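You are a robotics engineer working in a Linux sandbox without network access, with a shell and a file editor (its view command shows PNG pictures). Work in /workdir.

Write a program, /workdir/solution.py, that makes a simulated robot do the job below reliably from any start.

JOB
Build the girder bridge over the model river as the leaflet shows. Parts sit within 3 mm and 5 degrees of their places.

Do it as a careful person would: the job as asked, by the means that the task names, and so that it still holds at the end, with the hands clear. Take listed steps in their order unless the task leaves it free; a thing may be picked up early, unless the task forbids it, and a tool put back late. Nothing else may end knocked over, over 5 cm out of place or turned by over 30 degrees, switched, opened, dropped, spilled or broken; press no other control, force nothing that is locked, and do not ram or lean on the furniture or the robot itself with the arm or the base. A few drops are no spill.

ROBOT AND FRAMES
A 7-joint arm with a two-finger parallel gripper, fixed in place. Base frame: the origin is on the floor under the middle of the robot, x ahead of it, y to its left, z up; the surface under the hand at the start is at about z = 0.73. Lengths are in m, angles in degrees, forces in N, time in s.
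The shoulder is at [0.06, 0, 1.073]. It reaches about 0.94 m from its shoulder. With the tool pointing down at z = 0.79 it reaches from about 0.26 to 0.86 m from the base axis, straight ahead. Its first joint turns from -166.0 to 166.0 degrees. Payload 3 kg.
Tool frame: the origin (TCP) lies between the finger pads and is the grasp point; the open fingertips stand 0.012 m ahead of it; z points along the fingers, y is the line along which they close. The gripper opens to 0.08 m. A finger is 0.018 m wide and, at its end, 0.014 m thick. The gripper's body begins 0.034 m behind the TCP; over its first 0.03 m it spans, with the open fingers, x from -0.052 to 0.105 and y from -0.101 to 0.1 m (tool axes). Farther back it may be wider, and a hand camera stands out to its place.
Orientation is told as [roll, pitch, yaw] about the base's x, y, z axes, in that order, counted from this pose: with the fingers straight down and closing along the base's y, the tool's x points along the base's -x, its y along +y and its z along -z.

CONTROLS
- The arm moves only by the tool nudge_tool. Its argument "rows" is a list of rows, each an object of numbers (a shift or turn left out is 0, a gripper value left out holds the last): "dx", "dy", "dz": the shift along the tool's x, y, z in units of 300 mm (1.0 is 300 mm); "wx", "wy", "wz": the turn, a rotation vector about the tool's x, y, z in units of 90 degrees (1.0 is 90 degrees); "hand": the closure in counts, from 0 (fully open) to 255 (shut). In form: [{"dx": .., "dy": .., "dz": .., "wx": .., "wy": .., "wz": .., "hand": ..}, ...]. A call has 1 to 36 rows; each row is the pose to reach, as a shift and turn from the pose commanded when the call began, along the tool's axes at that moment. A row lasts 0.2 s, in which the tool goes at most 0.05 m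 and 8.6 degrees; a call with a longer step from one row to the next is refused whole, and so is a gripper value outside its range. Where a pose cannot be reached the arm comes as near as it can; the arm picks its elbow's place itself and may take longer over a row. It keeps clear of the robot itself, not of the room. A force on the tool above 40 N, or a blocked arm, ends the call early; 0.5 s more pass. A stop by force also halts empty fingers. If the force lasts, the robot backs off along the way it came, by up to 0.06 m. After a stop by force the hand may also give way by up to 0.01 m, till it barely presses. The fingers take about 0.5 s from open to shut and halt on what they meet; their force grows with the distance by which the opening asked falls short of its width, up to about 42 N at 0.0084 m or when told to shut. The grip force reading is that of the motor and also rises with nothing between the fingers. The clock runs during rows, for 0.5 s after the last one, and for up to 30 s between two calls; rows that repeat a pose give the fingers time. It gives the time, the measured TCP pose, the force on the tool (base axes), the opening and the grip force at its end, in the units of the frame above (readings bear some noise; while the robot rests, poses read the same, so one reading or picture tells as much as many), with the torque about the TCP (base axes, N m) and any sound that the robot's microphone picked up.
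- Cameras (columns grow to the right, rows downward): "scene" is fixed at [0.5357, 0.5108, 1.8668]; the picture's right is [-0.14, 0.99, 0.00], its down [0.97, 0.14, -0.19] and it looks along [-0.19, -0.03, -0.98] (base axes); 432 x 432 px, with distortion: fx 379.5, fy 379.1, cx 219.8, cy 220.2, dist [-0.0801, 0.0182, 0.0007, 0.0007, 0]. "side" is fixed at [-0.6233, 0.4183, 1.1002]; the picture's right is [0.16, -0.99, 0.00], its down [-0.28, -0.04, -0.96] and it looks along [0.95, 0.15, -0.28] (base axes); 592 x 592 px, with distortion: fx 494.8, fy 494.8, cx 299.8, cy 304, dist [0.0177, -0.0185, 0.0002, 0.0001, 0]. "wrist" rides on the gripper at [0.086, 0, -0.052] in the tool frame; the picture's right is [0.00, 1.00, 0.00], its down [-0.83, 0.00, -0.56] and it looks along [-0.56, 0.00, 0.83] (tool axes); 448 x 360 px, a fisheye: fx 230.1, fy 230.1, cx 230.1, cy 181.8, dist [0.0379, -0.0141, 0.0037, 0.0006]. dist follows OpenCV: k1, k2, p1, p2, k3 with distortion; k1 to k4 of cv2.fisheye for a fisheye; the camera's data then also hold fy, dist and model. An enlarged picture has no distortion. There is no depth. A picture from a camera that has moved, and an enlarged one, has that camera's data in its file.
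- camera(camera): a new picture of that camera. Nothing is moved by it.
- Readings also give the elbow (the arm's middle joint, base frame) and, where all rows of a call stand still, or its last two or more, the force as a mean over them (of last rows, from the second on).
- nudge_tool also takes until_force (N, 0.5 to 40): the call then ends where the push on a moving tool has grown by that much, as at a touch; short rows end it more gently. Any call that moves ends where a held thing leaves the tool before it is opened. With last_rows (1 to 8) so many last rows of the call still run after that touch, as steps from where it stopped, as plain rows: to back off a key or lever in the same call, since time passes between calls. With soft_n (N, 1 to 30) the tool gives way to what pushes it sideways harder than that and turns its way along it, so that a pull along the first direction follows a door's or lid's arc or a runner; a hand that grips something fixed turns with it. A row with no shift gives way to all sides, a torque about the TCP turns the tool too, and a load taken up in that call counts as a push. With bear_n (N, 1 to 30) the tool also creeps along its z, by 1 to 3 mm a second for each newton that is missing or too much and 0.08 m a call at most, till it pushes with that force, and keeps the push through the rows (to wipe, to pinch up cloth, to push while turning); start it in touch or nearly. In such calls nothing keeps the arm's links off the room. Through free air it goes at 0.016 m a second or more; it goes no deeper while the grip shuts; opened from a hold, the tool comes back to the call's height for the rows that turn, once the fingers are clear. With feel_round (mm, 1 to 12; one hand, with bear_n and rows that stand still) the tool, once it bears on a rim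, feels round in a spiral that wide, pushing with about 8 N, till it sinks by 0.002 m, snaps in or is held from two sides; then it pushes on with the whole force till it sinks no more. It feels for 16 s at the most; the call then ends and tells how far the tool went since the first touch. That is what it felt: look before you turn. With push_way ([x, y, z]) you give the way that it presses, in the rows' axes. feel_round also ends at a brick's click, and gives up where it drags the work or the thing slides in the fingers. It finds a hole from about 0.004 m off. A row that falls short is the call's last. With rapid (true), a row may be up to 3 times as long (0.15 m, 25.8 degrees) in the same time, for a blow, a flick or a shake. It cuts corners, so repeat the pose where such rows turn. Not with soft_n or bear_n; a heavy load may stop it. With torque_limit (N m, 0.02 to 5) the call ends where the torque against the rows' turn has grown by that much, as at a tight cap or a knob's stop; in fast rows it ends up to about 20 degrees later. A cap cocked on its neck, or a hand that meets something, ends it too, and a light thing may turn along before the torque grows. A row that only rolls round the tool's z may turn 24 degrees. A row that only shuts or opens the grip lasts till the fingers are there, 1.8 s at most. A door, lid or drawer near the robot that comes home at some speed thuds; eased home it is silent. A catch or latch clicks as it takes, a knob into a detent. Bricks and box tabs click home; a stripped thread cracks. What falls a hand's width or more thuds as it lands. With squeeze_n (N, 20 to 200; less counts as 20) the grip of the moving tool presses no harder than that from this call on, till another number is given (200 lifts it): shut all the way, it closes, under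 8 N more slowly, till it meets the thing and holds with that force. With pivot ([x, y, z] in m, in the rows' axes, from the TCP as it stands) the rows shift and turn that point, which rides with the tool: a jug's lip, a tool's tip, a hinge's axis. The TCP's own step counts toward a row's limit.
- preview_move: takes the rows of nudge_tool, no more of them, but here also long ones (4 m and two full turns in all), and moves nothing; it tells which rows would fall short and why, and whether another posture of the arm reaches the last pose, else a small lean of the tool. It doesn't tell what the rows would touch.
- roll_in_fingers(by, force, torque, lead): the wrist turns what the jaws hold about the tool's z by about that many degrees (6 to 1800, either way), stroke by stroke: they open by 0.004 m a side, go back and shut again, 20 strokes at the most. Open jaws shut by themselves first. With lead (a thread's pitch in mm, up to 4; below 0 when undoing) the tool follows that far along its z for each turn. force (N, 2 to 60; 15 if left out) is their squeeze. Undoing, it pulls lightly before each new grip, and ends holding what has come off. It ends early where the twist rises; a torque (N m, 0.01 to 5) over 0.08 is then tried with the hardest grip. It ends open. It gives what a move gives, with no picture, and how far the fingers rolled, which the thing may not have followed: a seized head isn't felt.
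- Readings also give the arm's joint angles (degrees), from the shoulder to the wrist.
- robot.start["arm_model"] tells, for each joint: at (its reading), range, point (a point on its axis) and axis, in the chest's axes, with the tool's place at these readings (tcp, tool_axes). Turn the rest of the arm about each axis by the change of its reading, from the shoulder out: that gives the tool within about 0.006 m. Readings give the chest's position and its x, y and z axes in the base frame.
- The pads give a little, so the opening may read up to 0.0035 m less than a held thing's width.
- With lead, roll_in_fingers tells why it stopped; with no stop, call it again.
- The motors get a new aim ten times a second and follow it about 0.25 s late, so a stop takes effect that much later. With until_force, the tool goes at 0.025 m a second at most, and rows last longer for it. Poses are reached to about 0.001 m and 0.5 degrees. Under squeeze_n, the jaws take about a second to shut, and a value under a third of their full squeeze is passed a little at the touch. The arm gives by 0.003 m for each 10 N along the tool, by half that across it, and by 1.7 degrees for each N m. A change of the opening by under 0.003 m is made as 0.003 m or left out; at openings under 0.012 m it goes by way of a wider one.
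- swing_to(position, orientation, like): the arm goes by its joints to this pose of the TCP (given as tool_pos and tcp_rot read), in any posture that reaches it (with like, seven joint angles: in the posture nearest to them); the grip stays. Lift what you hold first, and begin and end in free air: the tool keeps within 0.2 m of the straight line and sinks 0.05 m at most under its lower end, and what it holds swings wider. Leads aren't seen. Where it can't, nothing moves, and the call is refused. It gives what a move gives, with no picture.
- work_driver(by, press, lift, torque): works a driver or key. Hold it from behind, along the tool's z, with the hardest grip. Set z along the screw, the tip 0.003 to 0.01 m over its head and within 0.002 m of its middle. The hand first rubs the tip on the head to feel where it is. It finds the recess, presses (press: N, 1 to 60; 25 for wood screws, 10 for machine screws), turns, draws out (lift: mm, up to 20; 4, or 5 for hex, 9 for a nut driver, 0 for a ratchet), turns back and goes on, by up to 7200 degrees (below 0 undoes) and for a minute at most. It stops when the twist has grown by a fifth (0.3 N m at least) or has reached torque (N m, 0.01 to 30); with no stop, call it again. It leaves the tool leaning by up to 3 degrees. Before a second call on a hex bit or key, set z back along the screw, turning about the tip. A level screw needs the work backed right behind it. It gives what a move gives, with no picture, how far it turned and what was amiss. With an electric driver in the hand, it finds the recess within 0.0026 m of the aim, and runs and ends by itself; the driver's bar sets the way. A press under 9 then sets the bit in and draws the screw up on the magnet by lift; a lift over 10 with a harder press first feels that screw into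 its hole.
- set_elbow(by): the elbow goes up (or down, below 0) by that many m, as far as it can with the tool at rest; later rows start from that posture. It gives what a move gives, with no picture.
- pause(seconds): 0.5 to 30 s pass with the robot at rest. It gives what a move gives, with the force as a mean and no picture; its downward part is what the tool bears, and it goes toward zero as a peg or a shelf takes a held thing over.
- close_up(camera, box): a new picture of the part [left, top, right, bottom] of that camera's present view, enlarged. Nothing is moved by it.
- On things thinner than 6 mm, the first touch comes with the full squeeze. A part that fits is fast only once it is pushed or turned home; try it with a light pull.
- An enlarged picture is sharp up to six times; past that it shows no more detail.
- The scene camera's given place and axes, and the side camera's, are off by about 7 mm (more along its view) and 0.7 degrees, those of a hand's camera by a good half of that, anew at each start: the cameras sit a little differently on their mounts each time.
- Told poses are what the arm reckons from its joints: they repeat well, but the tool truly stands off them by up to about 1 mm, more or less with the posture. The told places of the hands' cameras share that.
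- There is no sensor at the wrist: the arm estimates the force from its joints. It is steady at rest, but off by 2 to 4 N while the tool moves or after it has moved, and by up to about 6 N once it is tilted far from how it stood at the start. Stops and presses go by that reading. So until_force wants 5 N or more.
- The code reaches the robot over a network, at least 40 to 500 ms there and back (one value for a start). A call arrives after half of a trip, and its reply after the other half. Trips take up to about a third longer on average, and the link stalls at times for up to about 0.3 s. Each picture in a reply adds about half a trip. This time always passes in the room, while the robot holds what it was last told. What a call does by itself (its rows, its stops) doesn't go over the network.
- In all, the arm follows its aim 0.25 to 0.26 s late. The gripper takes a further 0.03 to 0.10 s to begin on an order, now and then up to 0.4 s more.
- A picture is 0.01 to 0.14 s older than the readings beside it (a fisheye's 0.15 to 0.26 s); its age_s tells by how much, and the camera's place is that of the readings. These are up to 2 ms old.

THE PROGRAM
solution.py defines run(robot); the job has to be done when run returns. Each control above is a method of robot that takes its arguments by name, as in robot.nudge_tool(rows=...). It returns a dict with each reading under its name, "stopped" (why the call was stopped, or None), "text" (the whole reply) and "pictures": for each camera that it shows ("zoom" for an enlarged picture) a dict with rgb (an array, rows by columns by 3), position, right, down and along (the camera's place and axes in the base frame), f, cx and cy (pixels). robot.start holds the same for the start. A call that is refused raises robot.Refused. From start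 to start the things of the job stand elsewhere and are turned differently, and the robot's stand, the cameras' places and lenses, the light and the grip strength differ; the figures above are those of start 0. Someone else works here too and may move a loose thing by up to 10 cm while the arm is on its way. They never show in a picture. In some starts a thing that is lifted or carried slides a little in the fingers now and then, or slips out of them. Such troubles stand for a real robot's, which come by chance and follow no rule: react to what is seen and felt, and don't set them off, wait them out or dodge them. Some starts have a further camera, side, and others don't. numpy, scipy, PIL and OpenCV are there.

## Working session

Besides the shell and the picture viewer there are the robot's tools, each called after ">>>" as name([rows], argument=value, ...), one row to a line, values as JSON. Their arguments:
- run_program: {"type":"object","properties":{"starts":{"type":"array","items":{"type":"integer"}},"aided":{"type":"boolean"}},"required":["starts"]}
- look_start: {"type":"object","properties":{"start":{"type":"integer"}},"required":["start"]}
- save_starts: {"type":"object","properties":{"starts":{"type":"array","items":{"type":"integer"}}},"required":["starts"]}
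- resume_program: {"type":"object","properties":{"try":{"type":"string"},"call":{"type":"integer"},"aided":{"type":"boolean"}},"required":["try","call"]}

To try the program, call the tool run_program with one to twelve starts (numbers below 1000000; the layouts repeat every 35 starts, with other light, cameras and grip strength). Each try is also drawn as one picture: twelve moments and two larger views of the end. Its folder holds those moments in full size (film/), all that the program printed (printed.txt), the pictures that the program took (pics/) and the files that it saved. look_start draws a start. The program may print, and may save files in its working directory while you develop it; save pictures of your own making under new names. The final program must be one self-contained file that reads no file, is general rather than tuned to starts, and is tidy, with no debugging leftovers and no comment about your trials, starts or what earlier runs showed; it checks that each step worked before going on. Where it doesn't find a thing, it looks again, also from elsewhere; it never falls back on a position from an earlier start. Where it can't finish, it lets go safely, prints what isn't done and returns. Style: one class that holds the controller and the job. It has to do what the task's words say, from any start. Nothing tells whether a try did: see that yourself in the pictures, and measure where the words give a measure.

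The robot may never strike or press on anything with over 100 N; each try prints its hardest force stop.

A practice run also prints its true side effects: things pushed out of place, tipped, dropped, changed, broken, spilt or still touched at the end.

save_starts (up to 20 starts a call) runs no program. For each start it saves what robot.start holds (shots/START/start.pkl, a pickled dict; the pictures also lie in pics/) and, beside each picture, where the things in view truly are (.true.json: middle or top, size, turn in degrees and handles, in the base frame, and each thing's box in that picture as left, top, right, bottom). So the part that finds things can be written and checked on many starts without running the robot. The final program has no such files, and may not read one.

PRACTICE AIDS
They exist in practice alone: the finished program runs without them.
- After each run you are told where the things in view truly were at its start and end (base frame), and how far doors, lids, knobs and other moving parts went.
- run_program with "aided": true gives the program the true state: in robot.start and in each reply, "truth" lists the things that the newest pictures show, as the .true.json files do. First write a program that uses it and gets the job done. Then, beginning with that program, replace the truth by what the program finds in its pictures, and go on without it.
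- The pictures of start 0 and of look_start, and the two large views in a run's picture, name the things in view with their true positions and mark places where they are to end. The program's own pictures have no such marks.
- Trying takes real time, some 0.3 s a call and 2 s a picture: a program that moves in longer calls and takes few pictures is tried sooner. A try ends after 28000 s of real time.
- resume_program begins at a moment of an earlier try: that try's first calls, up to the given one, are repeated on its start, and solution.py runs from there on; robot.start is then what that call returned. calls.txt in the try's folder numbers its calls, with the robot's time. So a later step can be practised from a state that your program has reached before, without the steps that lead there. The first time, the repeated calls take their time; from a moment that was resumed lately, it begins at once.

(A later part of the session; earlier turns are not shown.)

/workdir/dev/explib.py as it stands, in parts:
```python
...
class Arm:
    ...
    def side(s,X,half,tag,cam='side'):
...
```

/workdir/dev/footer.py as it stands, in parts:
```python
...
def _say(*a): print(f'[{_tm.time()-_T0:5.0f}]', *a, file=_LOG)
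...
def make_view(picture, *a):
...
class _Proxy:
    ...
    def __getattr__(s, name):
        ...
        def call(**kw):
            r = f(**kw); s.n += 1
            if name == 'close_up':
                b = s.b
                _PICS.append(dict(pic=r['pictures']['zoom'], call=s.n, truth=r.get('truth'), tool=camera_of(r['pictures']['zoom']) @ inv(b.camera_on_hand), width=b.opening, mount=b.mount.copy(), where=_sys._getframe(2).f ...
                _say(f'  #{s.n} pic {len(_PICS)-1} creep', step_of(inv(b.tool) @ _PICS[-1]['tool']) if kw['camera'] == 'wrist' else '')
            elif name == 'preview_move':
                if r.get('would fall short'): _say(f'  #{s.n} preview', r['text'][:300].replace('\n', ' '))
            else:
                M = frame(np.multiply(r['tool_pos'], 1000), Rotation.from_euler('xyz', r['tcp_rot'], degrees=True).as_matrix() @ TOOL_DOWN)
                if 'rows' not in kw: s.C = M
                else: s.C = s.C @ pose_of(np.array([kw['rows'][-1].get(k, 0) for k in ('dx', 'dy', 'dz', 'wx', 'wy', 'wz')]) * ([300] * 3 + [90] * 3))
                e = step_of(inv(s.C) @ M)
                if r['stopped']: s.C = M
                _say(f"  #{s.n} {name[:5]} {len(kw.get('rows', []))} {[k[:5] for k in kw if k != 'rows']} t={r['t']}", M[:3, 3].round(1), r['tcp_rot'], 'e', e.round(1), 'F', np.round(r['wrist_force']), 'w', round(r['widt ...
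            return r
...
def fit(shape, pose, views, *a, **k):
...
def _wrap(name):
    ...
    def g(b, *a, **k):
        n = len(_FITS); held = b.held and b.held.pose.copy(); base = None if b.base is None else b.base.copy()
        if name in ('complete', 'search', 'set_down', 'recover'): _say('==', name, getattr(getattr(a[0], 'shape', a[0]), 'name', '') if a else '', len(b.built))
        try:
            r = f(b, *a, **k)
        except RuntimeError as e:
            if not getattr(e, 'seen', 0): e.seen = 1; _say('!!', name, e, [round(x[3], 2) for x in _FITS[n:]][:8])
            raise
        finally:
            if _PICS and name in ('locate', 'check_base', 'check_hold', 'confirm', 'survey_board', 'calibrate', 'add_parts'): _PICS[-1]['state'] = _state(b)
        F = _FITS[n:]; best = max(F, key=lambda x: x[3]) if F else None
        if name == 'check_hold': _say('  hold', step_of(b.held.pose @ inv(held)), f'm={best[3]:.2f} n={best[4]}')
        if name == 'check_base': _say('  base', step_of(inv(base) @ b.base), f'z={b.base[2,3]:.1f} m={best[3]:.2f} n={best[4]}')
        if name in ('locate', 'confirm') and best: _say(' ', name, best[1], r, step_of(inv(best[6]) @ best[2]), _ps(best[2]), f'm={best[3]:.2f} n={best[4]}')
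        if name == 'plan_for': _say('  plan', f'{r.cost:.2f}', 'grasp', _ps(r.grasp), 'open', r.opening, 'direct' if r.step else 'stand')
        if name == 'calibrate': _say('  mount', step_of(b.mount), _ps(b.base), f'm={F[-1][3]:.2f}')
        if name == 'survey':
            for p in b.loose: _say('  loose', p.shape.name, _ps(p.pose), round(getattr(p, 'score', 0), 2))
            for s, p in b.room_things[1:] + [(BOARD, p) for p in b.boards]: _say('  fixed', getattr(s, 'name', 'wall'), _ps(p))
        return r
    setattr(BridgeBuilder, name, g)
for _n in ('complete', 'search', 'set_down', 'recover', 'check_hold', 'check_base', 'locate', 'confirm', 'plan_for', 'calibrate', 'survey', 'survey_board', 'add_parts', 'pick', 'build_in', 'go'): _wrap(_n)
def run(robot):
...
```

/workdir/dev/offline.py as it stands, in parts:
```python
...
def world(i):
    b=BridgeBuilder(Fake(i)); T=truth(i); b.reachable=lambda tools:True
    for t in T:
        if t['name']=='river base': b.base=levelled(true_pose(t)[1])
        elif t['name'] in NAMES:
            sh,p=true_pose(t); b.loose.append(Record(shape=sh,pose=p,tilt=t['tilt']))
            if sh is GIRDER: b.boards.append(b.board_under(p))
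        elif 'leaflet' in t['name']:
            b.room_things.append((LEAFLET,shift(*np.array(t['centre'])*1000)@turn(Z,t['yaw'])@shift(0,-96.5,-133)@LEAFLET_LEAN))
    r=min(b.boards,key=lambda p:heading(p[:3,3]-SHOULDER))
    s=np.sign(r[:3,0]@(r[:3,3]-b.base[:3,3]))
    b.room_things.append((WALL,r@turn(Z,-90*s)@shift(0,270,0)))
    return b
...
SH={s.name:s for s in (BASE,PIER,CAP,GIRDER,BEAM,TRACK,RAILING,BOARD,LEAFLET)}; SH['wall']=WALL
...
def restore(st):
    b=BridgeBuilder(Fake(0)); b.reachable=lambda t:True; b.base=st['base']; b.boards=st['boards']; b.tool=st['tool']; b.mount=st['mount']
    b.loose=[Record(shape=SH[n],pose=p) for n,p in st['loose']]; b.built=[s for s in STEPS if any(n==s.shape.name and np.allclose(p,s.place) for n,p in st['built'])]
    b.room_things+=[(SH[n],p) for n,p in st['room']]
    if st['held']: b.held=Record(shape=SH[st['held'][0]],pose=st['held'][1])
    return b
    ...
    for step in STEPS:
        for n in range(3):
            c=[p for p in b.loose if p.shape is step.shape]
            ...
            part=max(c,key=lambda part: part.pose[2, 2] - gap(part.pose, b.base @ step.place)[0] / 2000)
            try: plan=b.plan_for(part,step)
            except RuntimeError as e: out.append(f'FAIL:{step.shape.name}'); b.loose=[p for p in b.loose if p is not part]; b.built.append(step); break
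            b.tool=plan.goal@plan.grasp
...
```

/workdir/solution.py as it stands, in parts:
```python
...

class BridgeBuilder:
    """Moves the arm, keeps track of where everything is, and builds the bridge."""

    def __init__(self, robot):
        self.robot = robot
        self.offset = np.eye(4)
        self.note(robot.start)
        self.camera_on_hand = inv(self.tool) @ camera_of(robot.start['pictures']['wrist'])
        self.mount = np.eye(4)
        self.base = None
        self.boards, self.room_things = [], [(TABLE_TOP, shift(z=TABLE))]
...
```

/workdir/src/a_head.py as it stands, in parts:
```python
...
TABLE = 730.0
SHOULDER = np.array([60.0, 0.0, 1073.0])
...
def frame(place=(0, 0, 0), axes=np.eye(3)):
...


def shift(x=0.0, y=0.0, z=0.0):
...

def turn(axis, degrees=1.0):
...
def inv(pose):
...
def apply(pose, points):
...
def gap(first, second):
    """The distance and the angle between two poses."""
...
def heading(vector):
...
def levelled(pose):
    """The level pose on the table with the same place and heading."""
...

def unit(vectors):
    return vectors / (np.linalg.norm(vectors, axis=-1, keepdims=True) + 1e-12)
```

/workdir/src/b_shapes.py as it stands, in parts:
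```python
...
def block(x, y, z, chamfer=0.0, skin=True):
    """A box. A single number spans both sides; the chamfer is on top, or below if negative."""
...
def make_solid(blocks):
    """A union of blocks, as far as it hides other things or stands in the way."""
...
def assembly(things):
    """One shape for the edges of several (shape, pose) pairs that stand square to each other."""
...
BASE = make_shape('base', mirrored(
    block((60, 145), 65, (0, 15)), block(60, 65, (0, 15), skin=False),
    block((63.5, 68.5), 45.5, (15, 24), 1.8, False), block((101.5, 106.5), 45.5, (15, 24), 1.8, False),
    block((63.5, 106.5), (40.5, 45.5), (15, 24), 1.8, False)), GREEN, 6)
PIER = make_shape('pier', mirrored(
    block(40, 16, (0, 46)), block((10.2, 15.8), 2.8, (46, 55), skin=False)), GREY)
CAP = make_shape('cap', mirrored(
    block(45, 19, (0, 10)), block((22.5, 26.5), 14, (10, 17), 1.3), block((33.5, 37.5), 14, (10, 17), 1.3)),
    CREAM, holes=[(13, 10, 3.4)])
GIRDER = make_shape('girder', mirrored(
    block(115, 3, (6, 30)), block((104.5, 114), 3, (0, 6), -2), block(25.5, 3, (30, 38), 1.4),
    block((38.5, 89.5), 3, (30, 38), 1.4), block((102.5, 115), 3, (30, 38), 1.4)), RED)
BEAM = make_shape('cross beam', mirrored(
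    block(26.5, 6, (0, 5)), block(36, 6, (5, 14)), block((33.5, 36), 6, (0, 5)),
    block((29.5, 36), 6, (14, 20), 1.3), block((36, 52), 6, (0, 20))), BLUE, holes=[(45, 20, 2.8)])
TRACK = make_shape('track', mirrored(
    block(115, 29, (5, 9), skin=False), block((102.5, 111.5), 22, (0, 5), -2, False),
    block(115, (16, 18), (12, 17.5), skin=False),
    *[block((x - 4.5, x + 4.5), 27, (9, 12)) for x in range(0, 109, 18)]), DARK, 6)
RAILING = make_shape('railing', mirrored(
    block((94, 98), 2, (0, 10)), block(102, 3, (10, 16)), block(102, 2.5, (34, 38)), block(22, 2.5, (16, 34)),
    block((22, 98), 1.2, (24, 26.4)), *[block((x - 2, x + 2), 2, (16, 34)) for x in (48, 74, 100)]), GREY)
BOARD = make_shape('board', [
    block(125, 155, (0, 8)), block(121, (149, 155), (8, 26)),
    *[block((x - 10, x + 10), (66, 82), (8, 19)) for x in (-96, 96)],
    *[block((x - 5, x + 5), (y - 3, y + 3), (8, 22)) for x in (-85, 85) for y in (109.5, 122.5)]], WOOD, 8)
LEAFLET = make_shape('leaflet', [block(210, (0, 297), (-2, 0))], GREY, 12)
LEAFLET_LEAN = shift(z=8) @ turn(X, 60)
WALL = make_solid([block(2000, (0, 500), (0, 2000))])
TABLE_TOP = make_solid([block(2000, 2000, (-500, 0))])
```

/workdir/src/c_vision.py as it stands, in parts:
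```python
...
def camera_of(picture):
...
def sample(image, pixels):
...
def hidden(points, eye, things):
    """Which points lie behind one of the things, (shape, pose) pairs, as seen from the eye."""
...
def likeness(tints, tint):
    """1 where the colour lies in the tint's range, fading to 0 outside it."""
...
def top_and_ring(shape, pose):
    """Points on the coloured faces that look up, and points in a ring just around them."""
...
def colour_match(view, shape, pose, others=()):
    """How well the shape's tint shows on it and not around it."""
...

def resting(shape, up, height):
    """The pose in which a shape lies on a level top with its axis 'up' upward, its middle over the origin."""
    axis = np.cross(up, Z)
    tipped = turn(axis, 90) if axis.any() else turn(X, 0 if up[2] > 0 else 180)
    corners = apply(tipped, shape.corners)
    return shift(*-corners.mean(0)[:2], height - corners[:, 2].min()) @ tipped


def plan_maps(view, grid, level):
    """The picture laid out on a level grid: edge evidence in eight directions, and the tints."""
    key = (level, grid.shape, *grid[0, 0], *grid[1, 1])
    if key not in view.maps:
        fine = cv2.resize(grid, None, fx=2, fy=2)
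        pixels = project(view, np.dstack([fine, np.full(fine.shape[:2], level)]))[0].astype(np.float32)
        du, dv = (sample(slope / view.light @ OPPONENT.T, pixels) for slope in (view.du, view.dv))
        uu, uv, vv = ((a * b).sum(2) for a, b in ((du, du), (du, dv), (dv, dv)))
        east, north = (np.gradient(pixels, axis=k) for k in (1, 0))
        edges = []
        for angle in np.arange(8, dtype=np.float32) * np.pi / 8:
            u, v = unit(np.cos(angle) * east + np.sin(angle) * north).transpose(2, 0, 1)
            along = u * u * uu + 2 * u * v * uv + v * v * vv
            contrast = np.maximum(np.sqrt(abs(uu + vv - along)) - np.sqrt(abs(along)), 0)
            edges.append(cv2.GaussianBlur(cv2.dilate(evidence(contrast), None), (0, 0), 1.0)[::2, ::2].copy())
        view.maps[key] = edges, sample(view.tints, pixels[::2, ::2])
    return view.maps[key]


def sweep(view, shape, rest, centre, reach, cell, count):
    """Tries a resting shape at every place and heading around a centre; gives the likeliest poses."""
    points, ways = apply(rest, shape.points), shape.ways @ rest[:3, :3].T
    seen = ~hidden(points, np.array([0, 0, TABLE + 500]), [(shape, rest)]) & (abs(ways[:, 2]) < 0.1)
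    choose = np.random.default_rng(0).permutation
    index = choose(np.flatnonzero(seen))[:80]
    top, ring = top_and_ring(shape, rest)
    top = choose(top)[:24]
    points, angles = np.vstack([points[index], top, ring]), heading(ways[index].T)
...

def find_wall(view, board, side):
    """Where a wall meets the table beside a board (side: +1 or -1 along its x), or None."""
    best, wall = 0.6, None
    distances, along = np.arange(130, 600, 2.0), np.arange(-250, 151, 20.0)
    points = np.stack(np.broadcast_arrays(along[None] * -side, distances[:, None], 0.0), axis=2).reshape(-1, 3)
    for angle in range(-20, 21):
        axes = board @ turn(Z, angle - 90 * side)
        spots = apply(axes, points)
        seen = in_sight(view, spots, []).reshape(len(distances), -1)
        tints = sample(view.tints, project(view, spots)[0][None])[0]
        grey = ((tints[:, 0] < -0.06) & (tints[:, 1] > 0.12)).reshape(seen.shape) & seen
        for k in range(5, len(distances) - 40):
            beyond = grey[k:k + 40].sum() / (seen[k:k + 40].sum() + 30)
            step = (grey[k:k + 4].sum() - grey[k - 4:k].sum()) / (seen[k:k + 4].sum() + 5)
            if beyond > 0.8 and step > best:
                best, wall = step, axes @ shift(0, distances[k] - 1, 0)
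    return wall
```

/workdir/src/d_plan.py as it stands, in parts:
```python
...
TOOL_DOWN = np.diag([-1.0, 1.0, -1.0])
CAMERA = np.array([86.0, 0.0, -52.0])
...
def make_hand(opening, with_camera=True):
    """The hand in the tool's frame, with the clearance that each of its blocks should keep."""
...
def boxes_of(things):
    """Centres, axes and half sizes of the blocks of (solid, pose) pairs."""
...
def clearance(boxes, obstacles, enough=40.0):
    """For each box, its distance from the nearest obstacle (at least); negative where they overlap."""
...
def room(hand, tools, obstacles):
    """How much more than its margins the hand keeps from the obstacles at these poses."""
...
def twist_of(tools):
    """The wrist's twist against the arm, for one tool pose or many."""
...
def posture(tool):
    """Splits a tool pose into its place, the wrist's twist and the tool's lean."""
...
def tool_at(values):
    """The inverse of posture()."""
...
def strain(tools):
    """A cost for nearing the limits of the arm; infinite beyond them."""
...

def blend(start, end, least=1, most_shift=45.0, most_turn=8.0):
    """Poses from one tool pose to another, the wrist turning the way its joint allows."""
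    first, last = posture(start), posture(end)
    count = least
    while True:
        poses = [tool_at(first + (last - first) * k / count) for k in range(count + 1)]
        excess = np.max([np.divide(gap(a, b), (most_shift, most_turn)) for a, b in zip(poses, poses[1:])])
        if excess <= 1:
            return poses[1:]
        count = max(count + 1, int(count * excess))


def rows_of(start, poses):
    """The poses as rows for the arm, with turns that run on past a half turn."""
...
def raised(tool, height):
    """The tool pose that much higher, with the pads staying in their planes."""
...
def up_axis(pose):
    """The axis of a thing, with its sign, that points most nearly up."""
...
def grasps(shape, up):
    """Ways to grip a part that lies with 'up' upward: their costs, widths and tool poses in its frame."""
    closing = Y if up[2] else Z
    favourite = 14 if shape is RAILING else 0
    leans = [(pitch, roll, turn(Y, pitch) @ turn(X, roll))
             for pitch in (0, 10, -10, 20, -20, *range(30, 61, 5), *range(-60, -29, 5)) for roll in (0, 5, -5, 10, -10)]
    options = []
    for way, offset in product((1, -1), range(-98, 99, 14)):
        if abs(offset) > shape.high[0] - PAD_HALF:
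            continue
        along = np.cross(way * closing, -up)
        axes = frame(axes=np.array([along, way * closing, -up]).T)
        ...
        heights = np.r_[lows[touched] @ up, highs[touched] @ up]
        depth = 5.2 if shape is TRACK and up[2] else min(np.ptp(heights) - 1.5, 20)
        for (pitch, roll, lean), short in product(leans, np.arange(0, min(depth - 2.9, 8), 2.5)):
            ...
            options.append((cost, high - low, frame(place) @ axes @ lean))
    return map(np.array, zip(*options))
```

View /workdir/tmp/a.png

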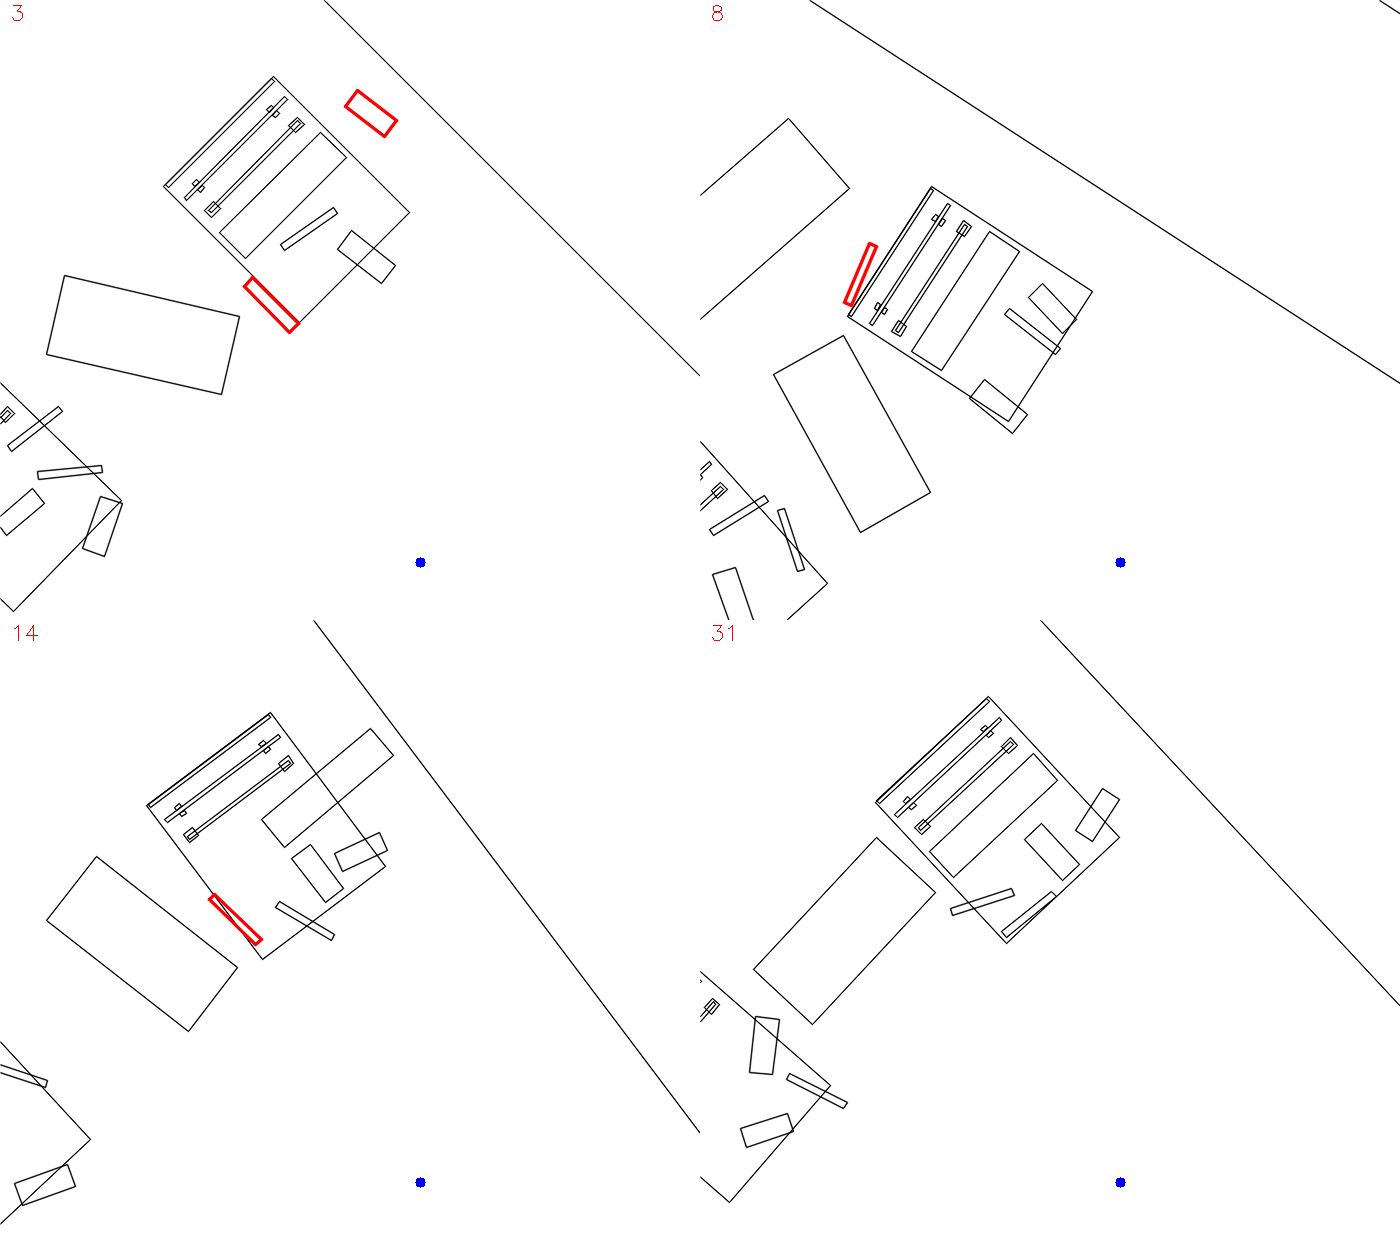

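```bash
cd /workdir && cp -r src src_v1 && python - <<'E'
import re
def sub(f,a,b,n=1):
    s=open(f).read(); assert s.count(a)>=1,(f,a); open(f,'w').write(s.replace(a,b) if n==0 else s.replace(a,b,n))
# head
sub('src/a_head.py','''def unit(vectors):
    return vectors / (np.linalg.norm(vectors, axis=-1, keepdims=True) + 1e-12)
''','''def unit(vectors):
    return vectors / (np.linalg.norm(vectors, axis=-1, keepdims=True) + 1e-12)


def without(items, unwanted):
    return [item for item in items if item is not unwanted]
''')
sub('src/b_shapes.py','block(102, 2.5, (34, 38)), block(22, 2.5, (16, 34))','block(102, 2.6, (34, 38)), block(22, 2.6, (16, 34))')
s=open('src/c_vision.py').read()
a=s.index('def sweep('); b=s.index('def find_wall(')
s=s[:a]+'''def sweep(views, shape, rest, centre, reach, cell, count):
    """Tries a resting shape at every place and heading around a centre; gives the likeliest, with their votes."""
    points, ways = apply(rest, shape.points), shape.ways @ rest[:3, :3].T
    seen = ~hidden(points, np.array([0, 0, TABLE + 500]), [(shape, rest)]) & (abs(ways[:, 2]) < 0.6)
    choose = np.random.default_rng(0).permutation
    index = choose(np.flatnonzero(seen))[:80]
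    top, ring = top_and_ring(shape, rest)
    top = choose(top)[:24]
    points, angles = np.vstack([points[index], top, ring]), heading(ways[index].T)
    weights = np.r_[[1 / len(index)] * len(index), [0.8 / max(len(top), 1)] * len(top), [-0.4 / len(ring)] * len(ring)]
    levels = np.round(points[:, 2] / (4 * cell)) * 4 * cell
    radius = np.linalg.norm(points[:, :2], axis=1).max()
    margin, size = 50 * int(np.ceil(radius / cell / 50 + 0.02)), 2 * int(reach / cell) + 1
    line = (np.arange(size + 2 * margin) - size // 2 - margin) * float(cell)
    grid = np.stack(np.meshgrid(centre[0] + line, centre[1] + line), axis=2)
    layers = {}
    for level in set(levels):
        edges, tints = zip(*[plan_maps(view, grid, level) for view in views])
        layers[level] = [*sum(edges) / len(views), sum(likeness(t, shape.tint) for t in tints) / len(views)]
    best, best_yaw = np.zeros((2, size, size), np.float32)
    for yaw in np.arange(0, 180 if abs(rest[2, 2]) > 0.999 and not shape.middle[1] else 360, 115 * cell / radius):
        cells = np.round(apply(turn(Z, yaw), points)[:, :2] / cell).astype(int) + margin
        kinds = np.r_[np.round((angles + yaw) / 22.5).astype(int) % 8, [8] * (len(top) + len(ring))]
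        total = np.zeros((size, size), np.float32)
        for (i, j), level, kind, weight in zip(cells, levels, kinds, weights):
            cv2.scaleAdd(layers[level][kind][j:j + size, i:i + size], weight, total, total)
        best_yaw[total > best] = yaw
        np.maximum(best, total, out=best)
    found = []
    for _ in range(count):
        j, i = np.unravel_index(best.argmax(), best.shape)
        found.append((best[j, i], shift(*grid[j + margin, i + margin]) @ turn(Z, best_yaw[j, i]) @ rest))
        cv2.circle(best, (int(i), int(j)), 6, 0, -1)
    return found


def recognise(views, shape, pose, doubt, spread, others=()):
    """A fit of the shape near a pose, with a score for its edges and its colour."""
    result = max((fit(shape, pose, views, doubt, k * spread, others=others) for k in (0.6, 1.6)),
                 key=lambda option: option.match)
    result.score = result.match * np.mean([colour_match(view, shape, result.pose, others) for view in views])
    return result


def detect(views, shape, rests, centre, reach, cell=2.5, count=4, doubt=(10, 10, 6, 8, 8, 10), others=()):
    """Fits of the shape in pictures, the best first."""
    guesses = [guess for rest in rests for guess in sweep(views, shape, rest, centre, reach, cell, count)]
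    poses = []
    for vote, pose in sorted(guesses, key=lambda guess: -guess[0]):
        rivals = sum(np.linalg.norm(apply(pose, shape.middle) - apply(other, shape.middle)) < 25 for other in poses)
        if vote > 0.6 and rivals < 4 and len(poses) < 4 * count:
            poses.append(pose)
    return sorted((recognise(views, shape, pose, doubt, cell, others) for pose in poses), key=lambda r: -r.score)


'''+s[b:]
s=s.replace("view.maps[key] = edges, sample(","view.maps[key] = np.array(edges), sample(").replace("[::2, ::2].copy())","[::2, ::2])")
s=s.replace('''def resting(shape, up, height):
    """The pose in which a shape lies on a level top with its axis 'up' upward, its middle over the origin."""
    axis = np.cross(up, Z)
    tipped = turn(axis, 90) if axis.any() else turn(X, 0 if up[2] > 0 else 180)
''','''def resting(shape, up, height, tilt=(0, 0, 0)):
    """The pose in which a shape lies at a height with its axis 'up' upward, its middle over the origin."""
    axis = np.cross(up, Z)
    tipped = turn(tilt) @ (turn(axis, 90) if axis.any() else turn(X, 0 if up[2] > 0 else 180))
''')
open('src/c_vision.py','w').write(s)
sub('src/d_plan.py','''def blend(start, end, least=1, most_shift=45.0, most_turn=8.0):
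    """Poses from one tool pose to another, the wrist turning the way its joint allows."""
    first, last = posture(start), posture(end)
    count = least
    while True:
        poses = [tool_at(first + (last - first) * k / count) for k in range(count + 1)]
''','''def blend(start, end, most_shift=45.0, most_turn=8.0, late=0):
    """Poses from one tool pose to another. The wrist turns the way its joint allows, late (1) or early (-1)."""
    first, last = posture(start), posture(end)
    count = 1
    while True:
        poses = [tool_at(first + (last - first) * np.repeat([share, share - late * share * (1 - share)], (3, 4)))
                 for share in np.linspace(0, 1, count + 1)]
''')
sub('src/d_plan.py','depth = 5.2 if shape is TRACK','depth = 6.4 if shape is TRACK')
sub('src/d_plan.py','return map(np.array, zip(*options))','return [np.array(column) for column in zip(*options)]')
E
cat > src/e_main.py <<'E'
# ---------------------------------------------------------------- the job

def across(x, z):
    return shift(x, 0, z) @ turn(Z, 90)


# The leaflet's steps: each part with its place on the base and the depth to which it engages.
STEPS = [Record(shape=shape, place=place, depth=depth) for shape, places, depth in (
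    (PIER, [across(x, 15) for x in (-85, 85)], 9),
    (CAP, [across(x, 61) for x in (-85, 85)], 9),
    (GIRDER, [shift(0, y, 65) for y in (-30, 30)], 13),
    (BEAM, [across(x, 90) for x in (-96, 96, -32, 32)], 13),
    (TRACK, [shift(0, 0, 99)], 11),
    (RAILING, [shift(0, y, 100) for y in (-45, 45)], 10)) for place in places]
KINDS = (PIER, CAP, GIRDER, BEAM, TRACK, RAILING)
HALF_TURNS = (np.eye(4), turn(Z, 180))
HOLDERS = {GIRDER.name: shift(0, 116, 8), RAILING.name: shift(0, 74, 9)}

# Parts of the wrist camera's view.
WIDE, MIDDLE, NEAR = [30, 10, 430, 300], [110, 10, 350, 250], [70, 10, 390, 290]
# Doubts: shifts along and turns about three axes.
ON_TABLE = (20, 20, 0.5, 0.1, 0.1, 10)
LYING = (10, 10, 3, 4, 4, 10)
IN_FINGERS = (4, 0.5, 2, 0.4, 3, 0.4)

SAFE_LEVEL = TABLE + 75
TOPS = TABLE + np.array([0.4, 8.4, 15.4])
TOUCH = 7.0
MOST_TROUBLES = 14


class BridgeBuilder:
    """Moves the arm, keeps track of where everything is, and builds the bridge."""

    def __init__(self, robot):
        self.robot = robot
        self.offset = np.eye(4)
        self.note(robot.start)
        self.camera_on_hand = inv(self.tool) @ camera_of(robot.start['pictures']['wrist'])
        self.mount = np.eye(4)
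        self.base = None
        self.boards, self.room_things = [], [(TABLE_TOP, shift(z=TABLE))]
        self.loose, self.built, self.pending = [], [], list(STEPS)
        self.held = None
        self.focus = self.tool
        self.failed_grasps = []

    # ------------------------------------------------------------ what is known

    def note(self, reply):
        axes = Rotation.from_euler('xyz', reply['tcp_rot'], degrees=True).as_matrix() @ TOOL_DOWN
        self.tool = frame(np.multiply(reply['tool_pos'], 1000), axes) @ self.offset
        self.opening = reply['width'] * 1000
        self.swivel = abs(reply['joint angles'][2])
        return reply

    def bridge(self):
        if self.base is None:
            return []
        return [(BASE, self.base)] + [(step.shape, self.base @ step.place) for step in self.built]

    def fixtures(self):
        return self.bridge() + [(BOARD, pose) for pose in self.boards]

    def things(self, but=None):
        """Everything on the table, as (shape, pose) pairs."""
        return self.fixtures() + [(part.shape, part.pose) for part in without(self.loose, but)]

    def obstacles(self, but=None):
        return boxes_of(self.things(but) + self.room_things)

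    def missing(self, shape):
        """How many parts of a kind are still needed and not found."""
        return sum(step.shape is shape for step in self.pending) - sum(part.shape is shape for part in self.loose)

    def load(self, tool):
        return [(self.held.shape, tool @ self.held.pose)] if self.held else []

    # ------------------------------------------------------------ moving

    def follow(self, poses, opening=None, **options):
        """Moves the tool through the poses; gives the reason if it was stopped."""
        stopped = None
        while poses and not stopped:
            rows, poses = rows_of(self.tool, poses[:24]), poses[24:]
            if opening is not None:
                rows[0]['hand'] = float(np.clip(255 * (1 - opening / 80), 0, 255))
            stopped = self.note(self.robot.nudge_tool(rows=rows, **options))['stopped']
            if poses and np.any(np.greater(gap(self.tool, poses[0]), (49, 8.5))):
                poses = blend(self.tool, poses[0]) + poses[1:]
        if self.held and (self.opening < 0.4 * self.held.width or 'left the tool' in (stopped or '')):
            name, self.held, self.focus = self.held.shape.name, None, self.tool
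            raise RuntimeError(f'the {name} has slipped from the fingers')
        return stopped

    def go(self, poses, opening=None):
        """A move through free air, which has to arrive."""
        stopped = self.follow(poses + poses[-1:], opening)
        if self.swivel > 30 and not stopped:
            self.note(self.robot.set_elbow(by=0.1))
        if not stopped and 3 < gap(self.tool, poses[-1])[0] < 30:
            stopped = self.follow(blend(self.tool, poses[-1], 15, 4) + poses[-1:])
        distance, angle = gap(self.tool, poses[-1])
        if stopped or distance > 5 or angle > 3:
            raise RuntimeError(stopped or 'the arm fell short of its aim')

    def feel_to(self, tool):
        """A slow move that ends at a touch; gives the height that was left to go."""
        self.follow(blend(self.tool, tool, 10, 2), until_force=TOUCH)
        return self.tool[2, 3] - tool[2, 3]

    def lowest(self, tool):
        """The height of the lowest point of the hand and of what it holds."""
        centres, axes, halves = boxes_of([(make_hand(self.opening), tool)] + self.load(tool))
        return (centres[:, 2] - (abs(axes[:, 2]) * halves).sum(1)).min()

    def above(self, tool, level=SAFE_LEVEL):
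        """The tool pose raised until nothing of the hand or its load is below the level."""
        return raised(tool, max(level - self.lowest(tool), 0))

    def headroom(self, tool, hand, obstacles):
        """How much the tool has to be raised to pass over the things, and what room it lacks even then."""
        margin = 12 + self.held.shape.high[0] / 10 if self.held else 0
        least = max((TABLE + 22 + margin if self.held else SAFE_LEVEL) - self.lowest(tool), 0)
        options = []
        for height in least + np.arange(0, 260, 8):
            pose = raised(tool, height)
            spare = room(hand, [pose], obstacles) - (8 if self.held else 15)
            if self.held:
                spare = min(spare, clearance(boxes_of(self.load(pose)), obstacles).min() - margin)
            options.append((height, max(-spare, 0)))
            if spare >= 0:
                break
        return min(options, key=lambda option: option[0] / 40 + option[1])

    def travel(self, goal, opening=None):
        """Goes to a pose, or as little above it as the things allow, on a low way that clears them."""
        obstacles, hand = self.obstacles(), make_hand(round(max(self.opening, opening or 0)))
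        routes = []
        for late in (0, 1, -1):
            poses = [self.tool] + blend(self.tool, goal, 32, 7.5, late)
            heights, lacks = np.array([self.headroom(pose, hand, obstacles) for pose in poses]).T
            routes.append((lacks.max() + lacks.mean(), poses, heights))
            if lacks.max() < 2:
                break
        _, poses, heights = min(routes, key=lambda route: route[0])
        needed = heights + [pose[2, 3] for pose in poses]
        rank = np.arange(len(poses))
        levels = (needed - 28 * np.maximum(abs(rank - rank[:, None]) - 1, 0)).max(1)
        levels[heights == 0] = np.minimum(levels, needed + 400 * np.convolve(heights, [1] * 9)[4:-4])[heights == 0]
        corners = [raised(pose, level - pose[2, 3]) for pose, level in zip(poses, levels)]
        corners = [self.tool, corners[0], *corners, raised(goal, heights[-1])]
        self.go([pose for start, end in zip(corners, corners[1:]) for pose in blend(start, end)], opening)

    def reachable(self, tools):
        """Asks the arm whether it could pass through these poses in turn."""
        poses = [pose for start, end in zip([self.tool] + tools, tools) for pose in blend(start, end, 400, 60)]
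        return not self.robot.preview_move(rows=rows_of(self.tool, poses)).get('would fall short')

    # ------------------------------------------------------------ looking

    def photograph(self, box):
        view = make_view(self.robot.close_up(camera='wrist', box=box)['pictures']['zoom'], self.mount)
        reading, self.tool = self.tool @ inv(self.offset), view.told @ inv(self.camera_on_hand)
        self.offset = inv(reading) @ self.tool
        view.hand = [(make_hand(self.opening, with_camera=False), self.tool)]
        return view

    def look(self, target, distance, twist=0, lean=0, apart=0):
        """Pictures a point from above: by choice with this twist and lean, and this far from the last viewpoint."""
        obstacles, options = self.obstacles(), []
        for turned, leaned in product((0, 30, -30, 60, -60, 100, -100, 140, -140, 180), (0, 12, -12, 24, -24, 36, 48)):
            axes = tool_at(np.r_[target, twist + turned, 0, 21 - lean - leaned, 0])[:3, :3]
            tool = frame(target - axes @ (CAMERA + distance * unit(np.array([-0.385, 0, 1]))), axes)
            cramped = max(20 - room(make_hand(80), [tool], obstacles), 0) + max(SAFE_LEVEL - self.lowest(tool), 0)
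            alike = max(apart - np.linalg.norm(apply(tool, CAMERA) - apply(self.tool, CAMERA)), 0)
            options.append((strain(tool) + cramped + alike / 15 + abs(turned) / 100 + abs(leaned) / 12, tool))
        for cost, tool in sorted(options, key=lambda option: option[0])[:8]:
            if cost < 25 and self.reachable([tool]):
                self.travel(tool, 80)
                return self.photograph(MIDDLE)
        raise RuntimeError('the camera cannot be brought to look there')

    def look_twice(self, point, distance=400):
        target = np.r_[point[:2], TABLE]
        return [self.look(target, distance, lean=22), self.look(target, distance, apart=0.35 * distance)]

    def overlook(self, point, farthest):
        """A wide picture from high up, taken on the way from the shoulder to a point."""
        toward = (point - SHOULDER) * (1, 1, 0)
        spot = SHOULDER + unit(toward) * min(max(np.linalg.norm(toward) - 20, 400), farthest)
        self.travel(self.above(tool_at(np.r_[spot, 0, 0, 8, 0]), TABLE + 330), 80)
        return self.photograph(WIDE)

    def glances(self, view):
        """A picture, and then as many more to the left and the right as are asked for."""
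        ahead = self.tool[:3, 3] - SHOULDER
        yield view
        for angle in (0, 30, -30, 60, -60):
            yield self.overlook(SHOULDER + apply(turn(Z, angle), ahead), 450)

    def find_base(self, first):
        for view in self.glances(first):
            for found in detect([view], BASE, [shift(z=TABLE)], self.tool[:3, 3], 700, 5, doubt=(20, 20, 8, 1, 1, 10)):
                if found.score > (0.2 if self.built else 0.4):
                    halves = [levelled(found.pose) @ half for half in HALF_TURNS]
                    return min(halves, key=lambda pose: gap(pose, self.tool if self.base is None else self.base)[1])
        raise RuntimeError('the base is nowhere to be seen')

    def find_leaflet(self, view):
        """The leaflet, which leans away from the robot, or None."""
        for found in detect([view], LEAFLET, [shift(z=TABLE) @ LEAFLET_LEAN], self.tool[:3, 3], 800, 8,
                            doubt=(30, 30, 15, 0.5, 0.5, 10)):
            if found.score > 0.3 and found.pose[:2, 1] @ (found.pose[:3, 3] - SHOULDER)[:2] > 0:
                return levelled(found.pose) @ LEAFLET_LEAN
        return None

    def find_boards(self, first):
        """Finds the two boards by the girders that stand along their far sides."""
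        for view in self.glances(first):
            for girder in detect([view], GIRDER, [shift(z=TABLE + 8)], self.base[:3, 3], 600, 4, 6, LYING):
                board = board_under(girder.pose)
                if girder.score > 0.15 and all(gap(board, pose)[0] > 250 for pose in self.boards + [self.base]):
                    self.boards.append(board)
            if len(self.boards) >= 2:
                break
        self.boards = sorted(self.boards[:2], key=lambda pose: -heading(pose[:3, 3] - SHOULDER))

    def survey(self):
        """Finds the base, the leaflet, the boards, the wall and the parts."""
        size = len(self.robot.start['pictures']['scene']['rgb'])
        scene = make_view(self.robot.close_up(camera='scene', box=[0, 0, size, size])['pictures']['zoom'])
        leaflet = self.find_leaflet(scene)
        self.base = self.find_base(scene)
        overview = self.overlook(self.base[:3, 3], 600)
        self.base = self.find_base(overview)
        leaflet = self.find_leaflet(overview) if leaflet is None else leaflet
        if leaflet is not None:
            self.room_things.append((LEAFLET, fit(LEAFLET, leaflet, [overview], (15, 15, 1, 0.5, 0.5, 1.5), 15).pose))
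        self.calibrate(overview)
        self.find_boards(overview)
        for index in range(len(self.boards)):
            self.survey_board(index)

    def calibrate(self, overview):
        """Learns how the camera truly sits on the hand, from views of the base with the wrist turned."""
        views = [overview]
        for twist, lean in ((50, 15), (-45, -10), (-135, 20)):
            views.append(self.look(apply(self.base, BASE.middle), 250, twist, lean))
            for view in views:
                view.camera = view.told @ self.mount
            result = fit(BASE, levelled(self.base), views, ON_TABLE, 8, mount_doubt=(4, 4, 6, 0.5, 0.5, 0.5))
            self.base, self.mount = result.pose, result.mount
        if result.match < 0.3:
            raise RuntimeError('the base looks different from view to view')

    def survey_board(self, index):
        board = self.boards[index]
        centre = apply(board, np.array([0, -30, 0]))
        views = self.look_twice(centre)
        for girder in detect(views, GIRDER, [shift(z=TABLE + 8)], apply(board, 116 * Y), 50, count=1)[:1]:
            board = board_under(girder.pose)
        board = self.boards[index] = fit(BOARD, board, views, (1, 1, 0.3, 0.1, 0.1, 0.3), 1.5).pose
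        wall = find_wall(self.photograph(WIDE), board, np.sign(board[:3, 0] @ (board[:3, 3] - self.base[:3, 3])))
        if wall is not None:
            self.room_things.append((WALL, wall))
        self.take_stock(views, centre, 260, KINDS, EVERYDAY_RESTS)

    def take_stock(self, views, centre, reach, kinds, rests):
        """Brings the list of loose parts up to date with pictures of the things around a centre."""
        def near(pose):
            return np.linalg.norm(pose[:2, 3] - centre[:2]) < reach

        fixtures = self.fixtures()
        guesses = [(part.shape, part.pose) for part in self.loose] + [
            (shape, board @ HOLDERS[shape.name]) for shape in (GIRDER, RAILING) for board in self.boards]
        found = [part for part in self.loose if not near(part.pose)]
        found += [recognise(views, shape, pose, LYING, 2, fixtures) for shape, pose in guesses if near(pose)]
        for shape in kinds:
            found += detect(views, shape, [resting(shape, *rest) for rest in rests], centre, reach, others=fixtures)
        self.loose = []
        for part in sorted(found, key=lambda part: -part.score):
            solid = boxes_of([(part.shape, part.pose)])
            if part.score > 0.22 and self.missing(part.shape) > 0 and abs(clearance(solid, self.obstacles()).min()) < 5:
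                self.loose.append(part)

    def search(self, shape):
        """Looks for a part that is missing: where the hand last worked, then all over the table."""
        toward = self.base[:3, 3] - SHOULDER
        spots = [pose[:3, 3] for pose in [self.focus, *self.boards, self.base]]
        for spot in spots + [SHOULDER + apply(turn(Z, angle), toward) for angle in (25, -25, 55, -55)]:
            self.rescan(spot, 200)
            if any(part.shape is shape for part in self.loose):
                return
        raise RuntimeError(f'no {shape.name} is to be seen')

    def rescan(self, spot, reach):
        """Looks again at the things around a spot, where parts may have come to lie in any way."""
        views = self.look_twice(spot, 340)
        at_bridge = np.linalg.norm(spot[:2] - self.base[:2, 3]) < 240
        if at_bridge:
            self.inspect(views)
        self.take_stock(views, spot, reach, [], [])
        for rests in (EVERYDAY_RESTS, FALLEN_RESTS, PERCHED_RESTS)[:3 if at_bridge else 2]:
            self.take_stock(views, spot, reach, [shape for shape in KINDS if self.missing(shape) > 0], rests)

    def check_base(self, views):
        """Measures where the base stands, by all that is built on it."""
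        whole = assembly([(BASE, np.eye(4))] + [(step.shape, step.place) for step in self.built])
        result = fit(whole, levelled(self.base), views, ON_TABLE, 1.5, others=self.load(self.tool))
        if result.match > 0.3:
            self.base = result.pose
        return result.match > 0.3

    def sits_right(self, step, views):
        """Whether the pictures show a part in the place of this step."""
        expected = self.base @ step.place
        others = [thing for thing in self.bridge() if gap(thing[1], expected)[0] > 1]
        result = fit(step.shape, expected, views, (2, 2, 2, 0.2, 2, 2), 2, expected, others)
        distance, angle = gap(result.pose, expected)
        return result.match > 0.35 and distance < 2.5 and angle < 2.5

    def inspect(self, views):
        """Checks the base and the uppermost parts; those that don't sit right are to be built in again."""
        if not self.check_base(views):
            self.base = self.find_base(self.overlook(self.base[:3, 3], 600))
            self.check_base(views)
        last = self.built[-1].shape if self.built else None
        for step in self.built[::-1]:
            if (step.shape is last or step.shape is TRACK) and not self.sits_right(step, views):
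                self.built, self.pending = without(self.built, step), [step] + self.pending
        if self.pending and self.sits_right(self.pending[0], views):
            self.built.append(self.pending.pop(0))

    # ------------------------------------------------------------ planning

    def plans(self, part, goals, options, extras=0):
        """Grasps, out of these options, that take a part from where it lies to one of the goals; the best first."""
        around, elsewhere = self.obstacles(), self.obstacles(part)
        grasp_costs, widths, poses = options
        picks, drops = part.pose @ poses, np.array(goals)[:, None] @ poses
        turning = abs(twist_of(picks) - twist_of(self.tool)) + abs(twist_of(picks) - twist_of(drops))
        tried = sum(abs(picks - tool)[:, :3].dot([40, 40, 40, 1]).sum(1) < 20 for tool in self.failed_grasps)
        costs = grasp_costs + 3 * tried + strain(picks) + strain(drops) + turning / 600 + np.reshape(extras, (-1, 1))
        slack = shift(z=1.3 if part.shape is TRACK else 0)

        @cache
        def fingers_room(k):
            return max((min(room(make_hand(widths[k] + 2 * side), [picks[k], raised(picks[k], 40)], around), 0) - loss,
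                        widths[k] + 2 * side) for side, loss in ((7, 0), (3.5, 0.3)))

        plans, limit, tries = [], 25, 0
        for index in np.argsort(costs, axis=None):
            goal, k = divmod(index, len(poses))
            if costs[goal, k] > limit or tries > 800:
                break
            spare, opening = fingers_room(k)
            if spare > -3:
                drop, tries = slack @ drops[goal, k], tries + 1
                tight = min(room(make_hand(widths[k] + 6), [drop, raised(drop, 40)], elsewhere), 0)
                if tight > -3:
                    plans.append(Record(cost=costs[goal, k] - spare - tight, part=part, goal=goals[goal], step=None,
                                        grasp=poses[k], width=widths[k], opening=opening))
                    limit = min(limit, plans[-1].cost + 0.7)
        return sorted(plans, key=lambda plan: plan.cost)

    def berths(self, part, ups):
        """Free places on the boards where a part can be put down with one of these axes upward."""
        shape, obstacles, places = part.shape, self.obstacles(part), []
        for up in ups:
            if shape.name in HOLDERS and up[2] > 0:
                poses = [board @ HOLDERS[shape.name] @ half for board in self.boards for half in HALF_TURNS]
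                places += [pose for pose in poses if all(gap(pose, other.pose)[0] > 20 for other in self.loose)]
                continue
            post = make_solid([block(25, 25, (11, 100))])
            spots = [board @ shift(x, y) for board in self.boards for x in (-70, 0, 70) for y in (-110, -55, 0)]
            spots.sort(key=lambda spot: gap(spot, part.pose)[0] / 20 + np.linalg.norm(spot[:3, 3] - SHOULDER) / 10
                       - clearance(boxes_of([(post, spot)]), obstacles, 80).min())
            poses = [spot @ turn(Z, angle) @ resting(shape, up, 8.4) for spot in spots for angle in range(0, 360, 45)]
            places += [pose for pose in poses
                       if clearance(boxes_of([(shape, shift(z=6) @ pose)]), obstacles).min() > 5][:16]
        return places

    def plans_by_berth(self, part, goals, ups):
        """Grasps that put a part down again where, and so that, it can be taken to one of the goals."""
        berths, lying, upright = self.berths(part, ups), part.pose, grasps(part.shape, Z)
        onward = []
        for part.pose in berths:
            onward.append(min((plan.cost for plan in self.plans(part, goals, upright)), default=np.inf))
        part.pose = lying
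        return self.plans(part, berths, grasps(part.shape, up_axis(lying)), np.add(onward, 3)) if berths else []

    def plan_for(self, part, step):
        """The next transfer of a part on its way into the bridge, or None.

        A part that is hard to grip where it lies is moved first; a fallen one is stood on its end.
        """
        goals, up = [self.base @ step.place @ half for half in HALF_TURNS], up_axis(part.pose)
        fallen = up[1] or up[2] < 0
        plans = [] if fallen else self.plans(part, goals, grasps(part.shape, Z))
        for plan in plans:
            plan.step = step
        if not plans or plans[0].cost > 8:
            plans += self.plans_by_berth(part, goals, (X, -X) if fallen else (Z,))
        if not plans and fallen and (berths := self.berths(part, [up])):
            plans = self.plans(part, berths, grasps(part.shape, up))
        for plan in sorted(plans, key=lambda plan: plan.cost)[:10]:
            pick, drop = part.pose @ plan.grasp, plan.goal @ plan.grasp
            if self.reachable([raised(pick, 80), pick, raised(pick, 100), raised(drop, 50), drop]):
                return plan
        return None

    # ------------------------------------------------------------ handling

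    def locate(self, part, view):
        """Corrects a loose part's pose from a close picture; tells whether it is still there."""
        others = self.things(part)
        starts = [part.pose @ shift(x, y) for x, y in ((0, 0), (4, 0), (-4, 0), (0, 3), (0, -3))]
        best = max((fit(part.shape, part.pose, [view], LYING, 2, others=others, start=start) for start in starts),
                   key=lambda result: result.match)
        if best.match < 0.4 or best.count < 30 or colour_match(view, part.shape, best.pose, others) < 0.1:
            return False
        part.pose = best.pose
        up = up_axis(best.pose)
        height = apply(best.pose, part.shape.middle)[2] - abs(up) @ (part.shape.high - part.shape.middle)
        level = min(TOPS, key=lambda top: abs(top - height))
        if abs(level - height) < 3.5 and best.pose[2, :3] @ up > np.cos(np.radians(3)):
            middle = frame(apply(best.pose, part.shape.middle))
            flat = middle @ shift(z=level - height) @ turn(np.degrees(np.cross(best.pose[:3, :3] @ up, Z))) @ inv(middle)
            result = fit(part.shape, flat @ best.pose, [view], (5, 5, 0.1, 0.1, 0.1, 5), 1.5, others=others)
            if result.match > 0.9 * best.match:
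                part.pose = result.pose
        return True

    def approach(self, step):
        """Brings the open hand over a part for this step; gives the plan for it."""
        parts = sorted((part for part in self.loose if part.shape is step.shape),
                       key=lambda part: gap(part.pose, self.base @ step.place)[0] / 2000 - part.pose[2, 2])
        for part in parts:
            self.focus = part.pose
            for _ in range(4):
                plan, expected = self.plan_for(part, step), part.pose
                if plan is None:
                    break
                self.travel(self.above(expected @ plan.grasp), plan.opening)
                if not self.locate(part, self.photograph(NEAR)):
                    self.failed_grasps.append(expected @ plan.grasp)
                    raise RuntimeError(f'the {part.shape.name} is not where it was')
                if max(gap(expected, part.pose)) < 4:
                    return plan
        raise RuntimeError(f'there is no way to grip the {step.shape.name}')

    def pick(self, plan):
        part = plan.part
        tool = part.pose @ plan.grasp
        self.go(blend(self.tool, self.above(tool)))
        self.failed_grasps.append(tool)
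        if self.feel_to(tool) > 2.5:
            raise RuntimeError(f'the fingers met something beside the {part.shape.name}')
        self.follow([self.tool] * 2, 0, squeeze_n=40)
        if not max(plan.width - 4, 2) < self.opening < plan.width + 2:
            raise RuntimeError(f'the fingers did not close on the {part.shape.name}')
        self.failed_grasps.pop()
        self.loose = without(self.loose, part)
        self.held = Record(shape=part.shape, pose=squared(inv(self.tool) @ part.pose, plan.grasp), width=plan.width,
                           grip=plan.grasp[:3, 3], origin=part.pose)
        self.go(blend(self.tool, raised(self.tool, 22), 8))

    def check_hold(self, view):
        """Measures how the held part sits in the fingers, where it may have slid."""
        held = self.held
        expected = self.tool @ held.pose
        for along, out, pitches in ((0, 5, -5), (0, 4), (0, 5, -5)), ((0, 6, -6, 12, -12), (0, 5), range(-24, 25, 6)):
            starts = [self.tool @ shift(x, 0, z) @ turn(Y, pitch) @ held.pose for x, z, pitch in product(along, out, pitches)]
            best = max((fit(held.shape, start, [view], IN_FINGERS, 2, self.tool) for start in starts),
                       key=lambda result: result.match - 0.004 * sum(gap(result.pose, expected)))
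            if best.match > 0.5:
                break
        if best.match < 0.35:
            raise RuntimeError(f'the {held.shape.name} cannot be made out in the fingers')
        # The jaws centre what they hold, which shows where their middle truly is.
        aside = shift(y=apply(inv(self.tool) @ best.pose, held.grip)[1])
        self.tool, self.offset = self.tool @ aside, self.offset @ aside
        self.camera_on_hand = inv(aside) @ self.camera_on_hand
        held.pose = inv(self.tool) @ best.pose

    def let_go(self):
        width, self.held = self.held.width, None
        self.follow([self.tool] * 2, width + 6)
        self.go(blend(self.tool, raised(self.tool, 25), 12) + [raised(self.tool, 50)])

    def build_in(self, step, goal):
        """Lowers the held part into its place, lets go, and checks that it sits right."""
        place, self.focus = inv(self.base) @ goal, goal

        def aim(height):
            return shift(z=height) @ self.base @ place @ inv(self.held.pose)

        def measure():
            view = self.photograph(NEAR)
            self.check_hold(view)
            return self.check_base([view])

        def seated(left):
            if left < 1.5:
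                return True
            measure()
            distance, angle = gap(self.tool @ self.held.pose, self.base @ place)
            return distance < 3.6 and angle < 1.5

        self.travel(aim(step.depth + 10))
        if not measure():
            raise RuntimeError('the base is not where it was')
        for _ in range(4):
            for _ in range(3):
                self.feel_to(aim(step.depth + 4))
                measure()
                distance, angle = gap(self.tool, aim(step.depth + 4))
                if distance < 1.5 and angle < 0.7:
                    break
            self.follow([aim(step.depth + 2)] * 2)
            if seated(self.feel_to(aim(0.6))):
                break
            self.go(blend(self.tool, shift(z=step.depth + 2) @ self.tool, 8))
        else:
            raise RuntimeError(f'the {step.shape.name} does not go home')
        self.let_go()
        self.travel(self.above(self.tool @ shift(y=40), self.lowest(self.tool) + 20))
        if not self.sits_right(step, [self.photograph(NEAR)]):
            raise RuntimeError(f'the {step.shape.name} does not seem to sit right')
        self.built.append(self.pending.pop(0))

    def set_down(self, goal):
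        """Puts the held part down on a board."""
        self.focus = goal
        self.travel(goal @ inv(self.held.pose))
        try:
            self.check_hold(self.photograph(NEAR))
        except RuntimeError as trouble:
            print(f'Going by touch: {trouble}.')
        tool = goal @ inv(self.held.pose)
        self.feel_to(shift(z=18) @ tool)
        self.feel_to(shift(z=-2) @ tool)
        self.loose.append(Record(shape=self.held.shape, pose=self.tool @ self.held.pose, score=0.5))
        self.let_go()

    def free_hand(self):
        """Puts down what the hand holds, opens it and takes it up, clear of everything."""
        if self.held:
            self.follow(blend(self.tool, raised(self.tool, 15), 8))
            part = Record(shape=self.held.shape, pose=self.tool @ self.held.pose)
            berths = self.berths(part, [up_axis(part.pose)])
            grasp = [np.zeros(1), [self.held.width], inv(self.held.pose)[None]]
            plans = self.plans(part, berths, grasp) if berths else []
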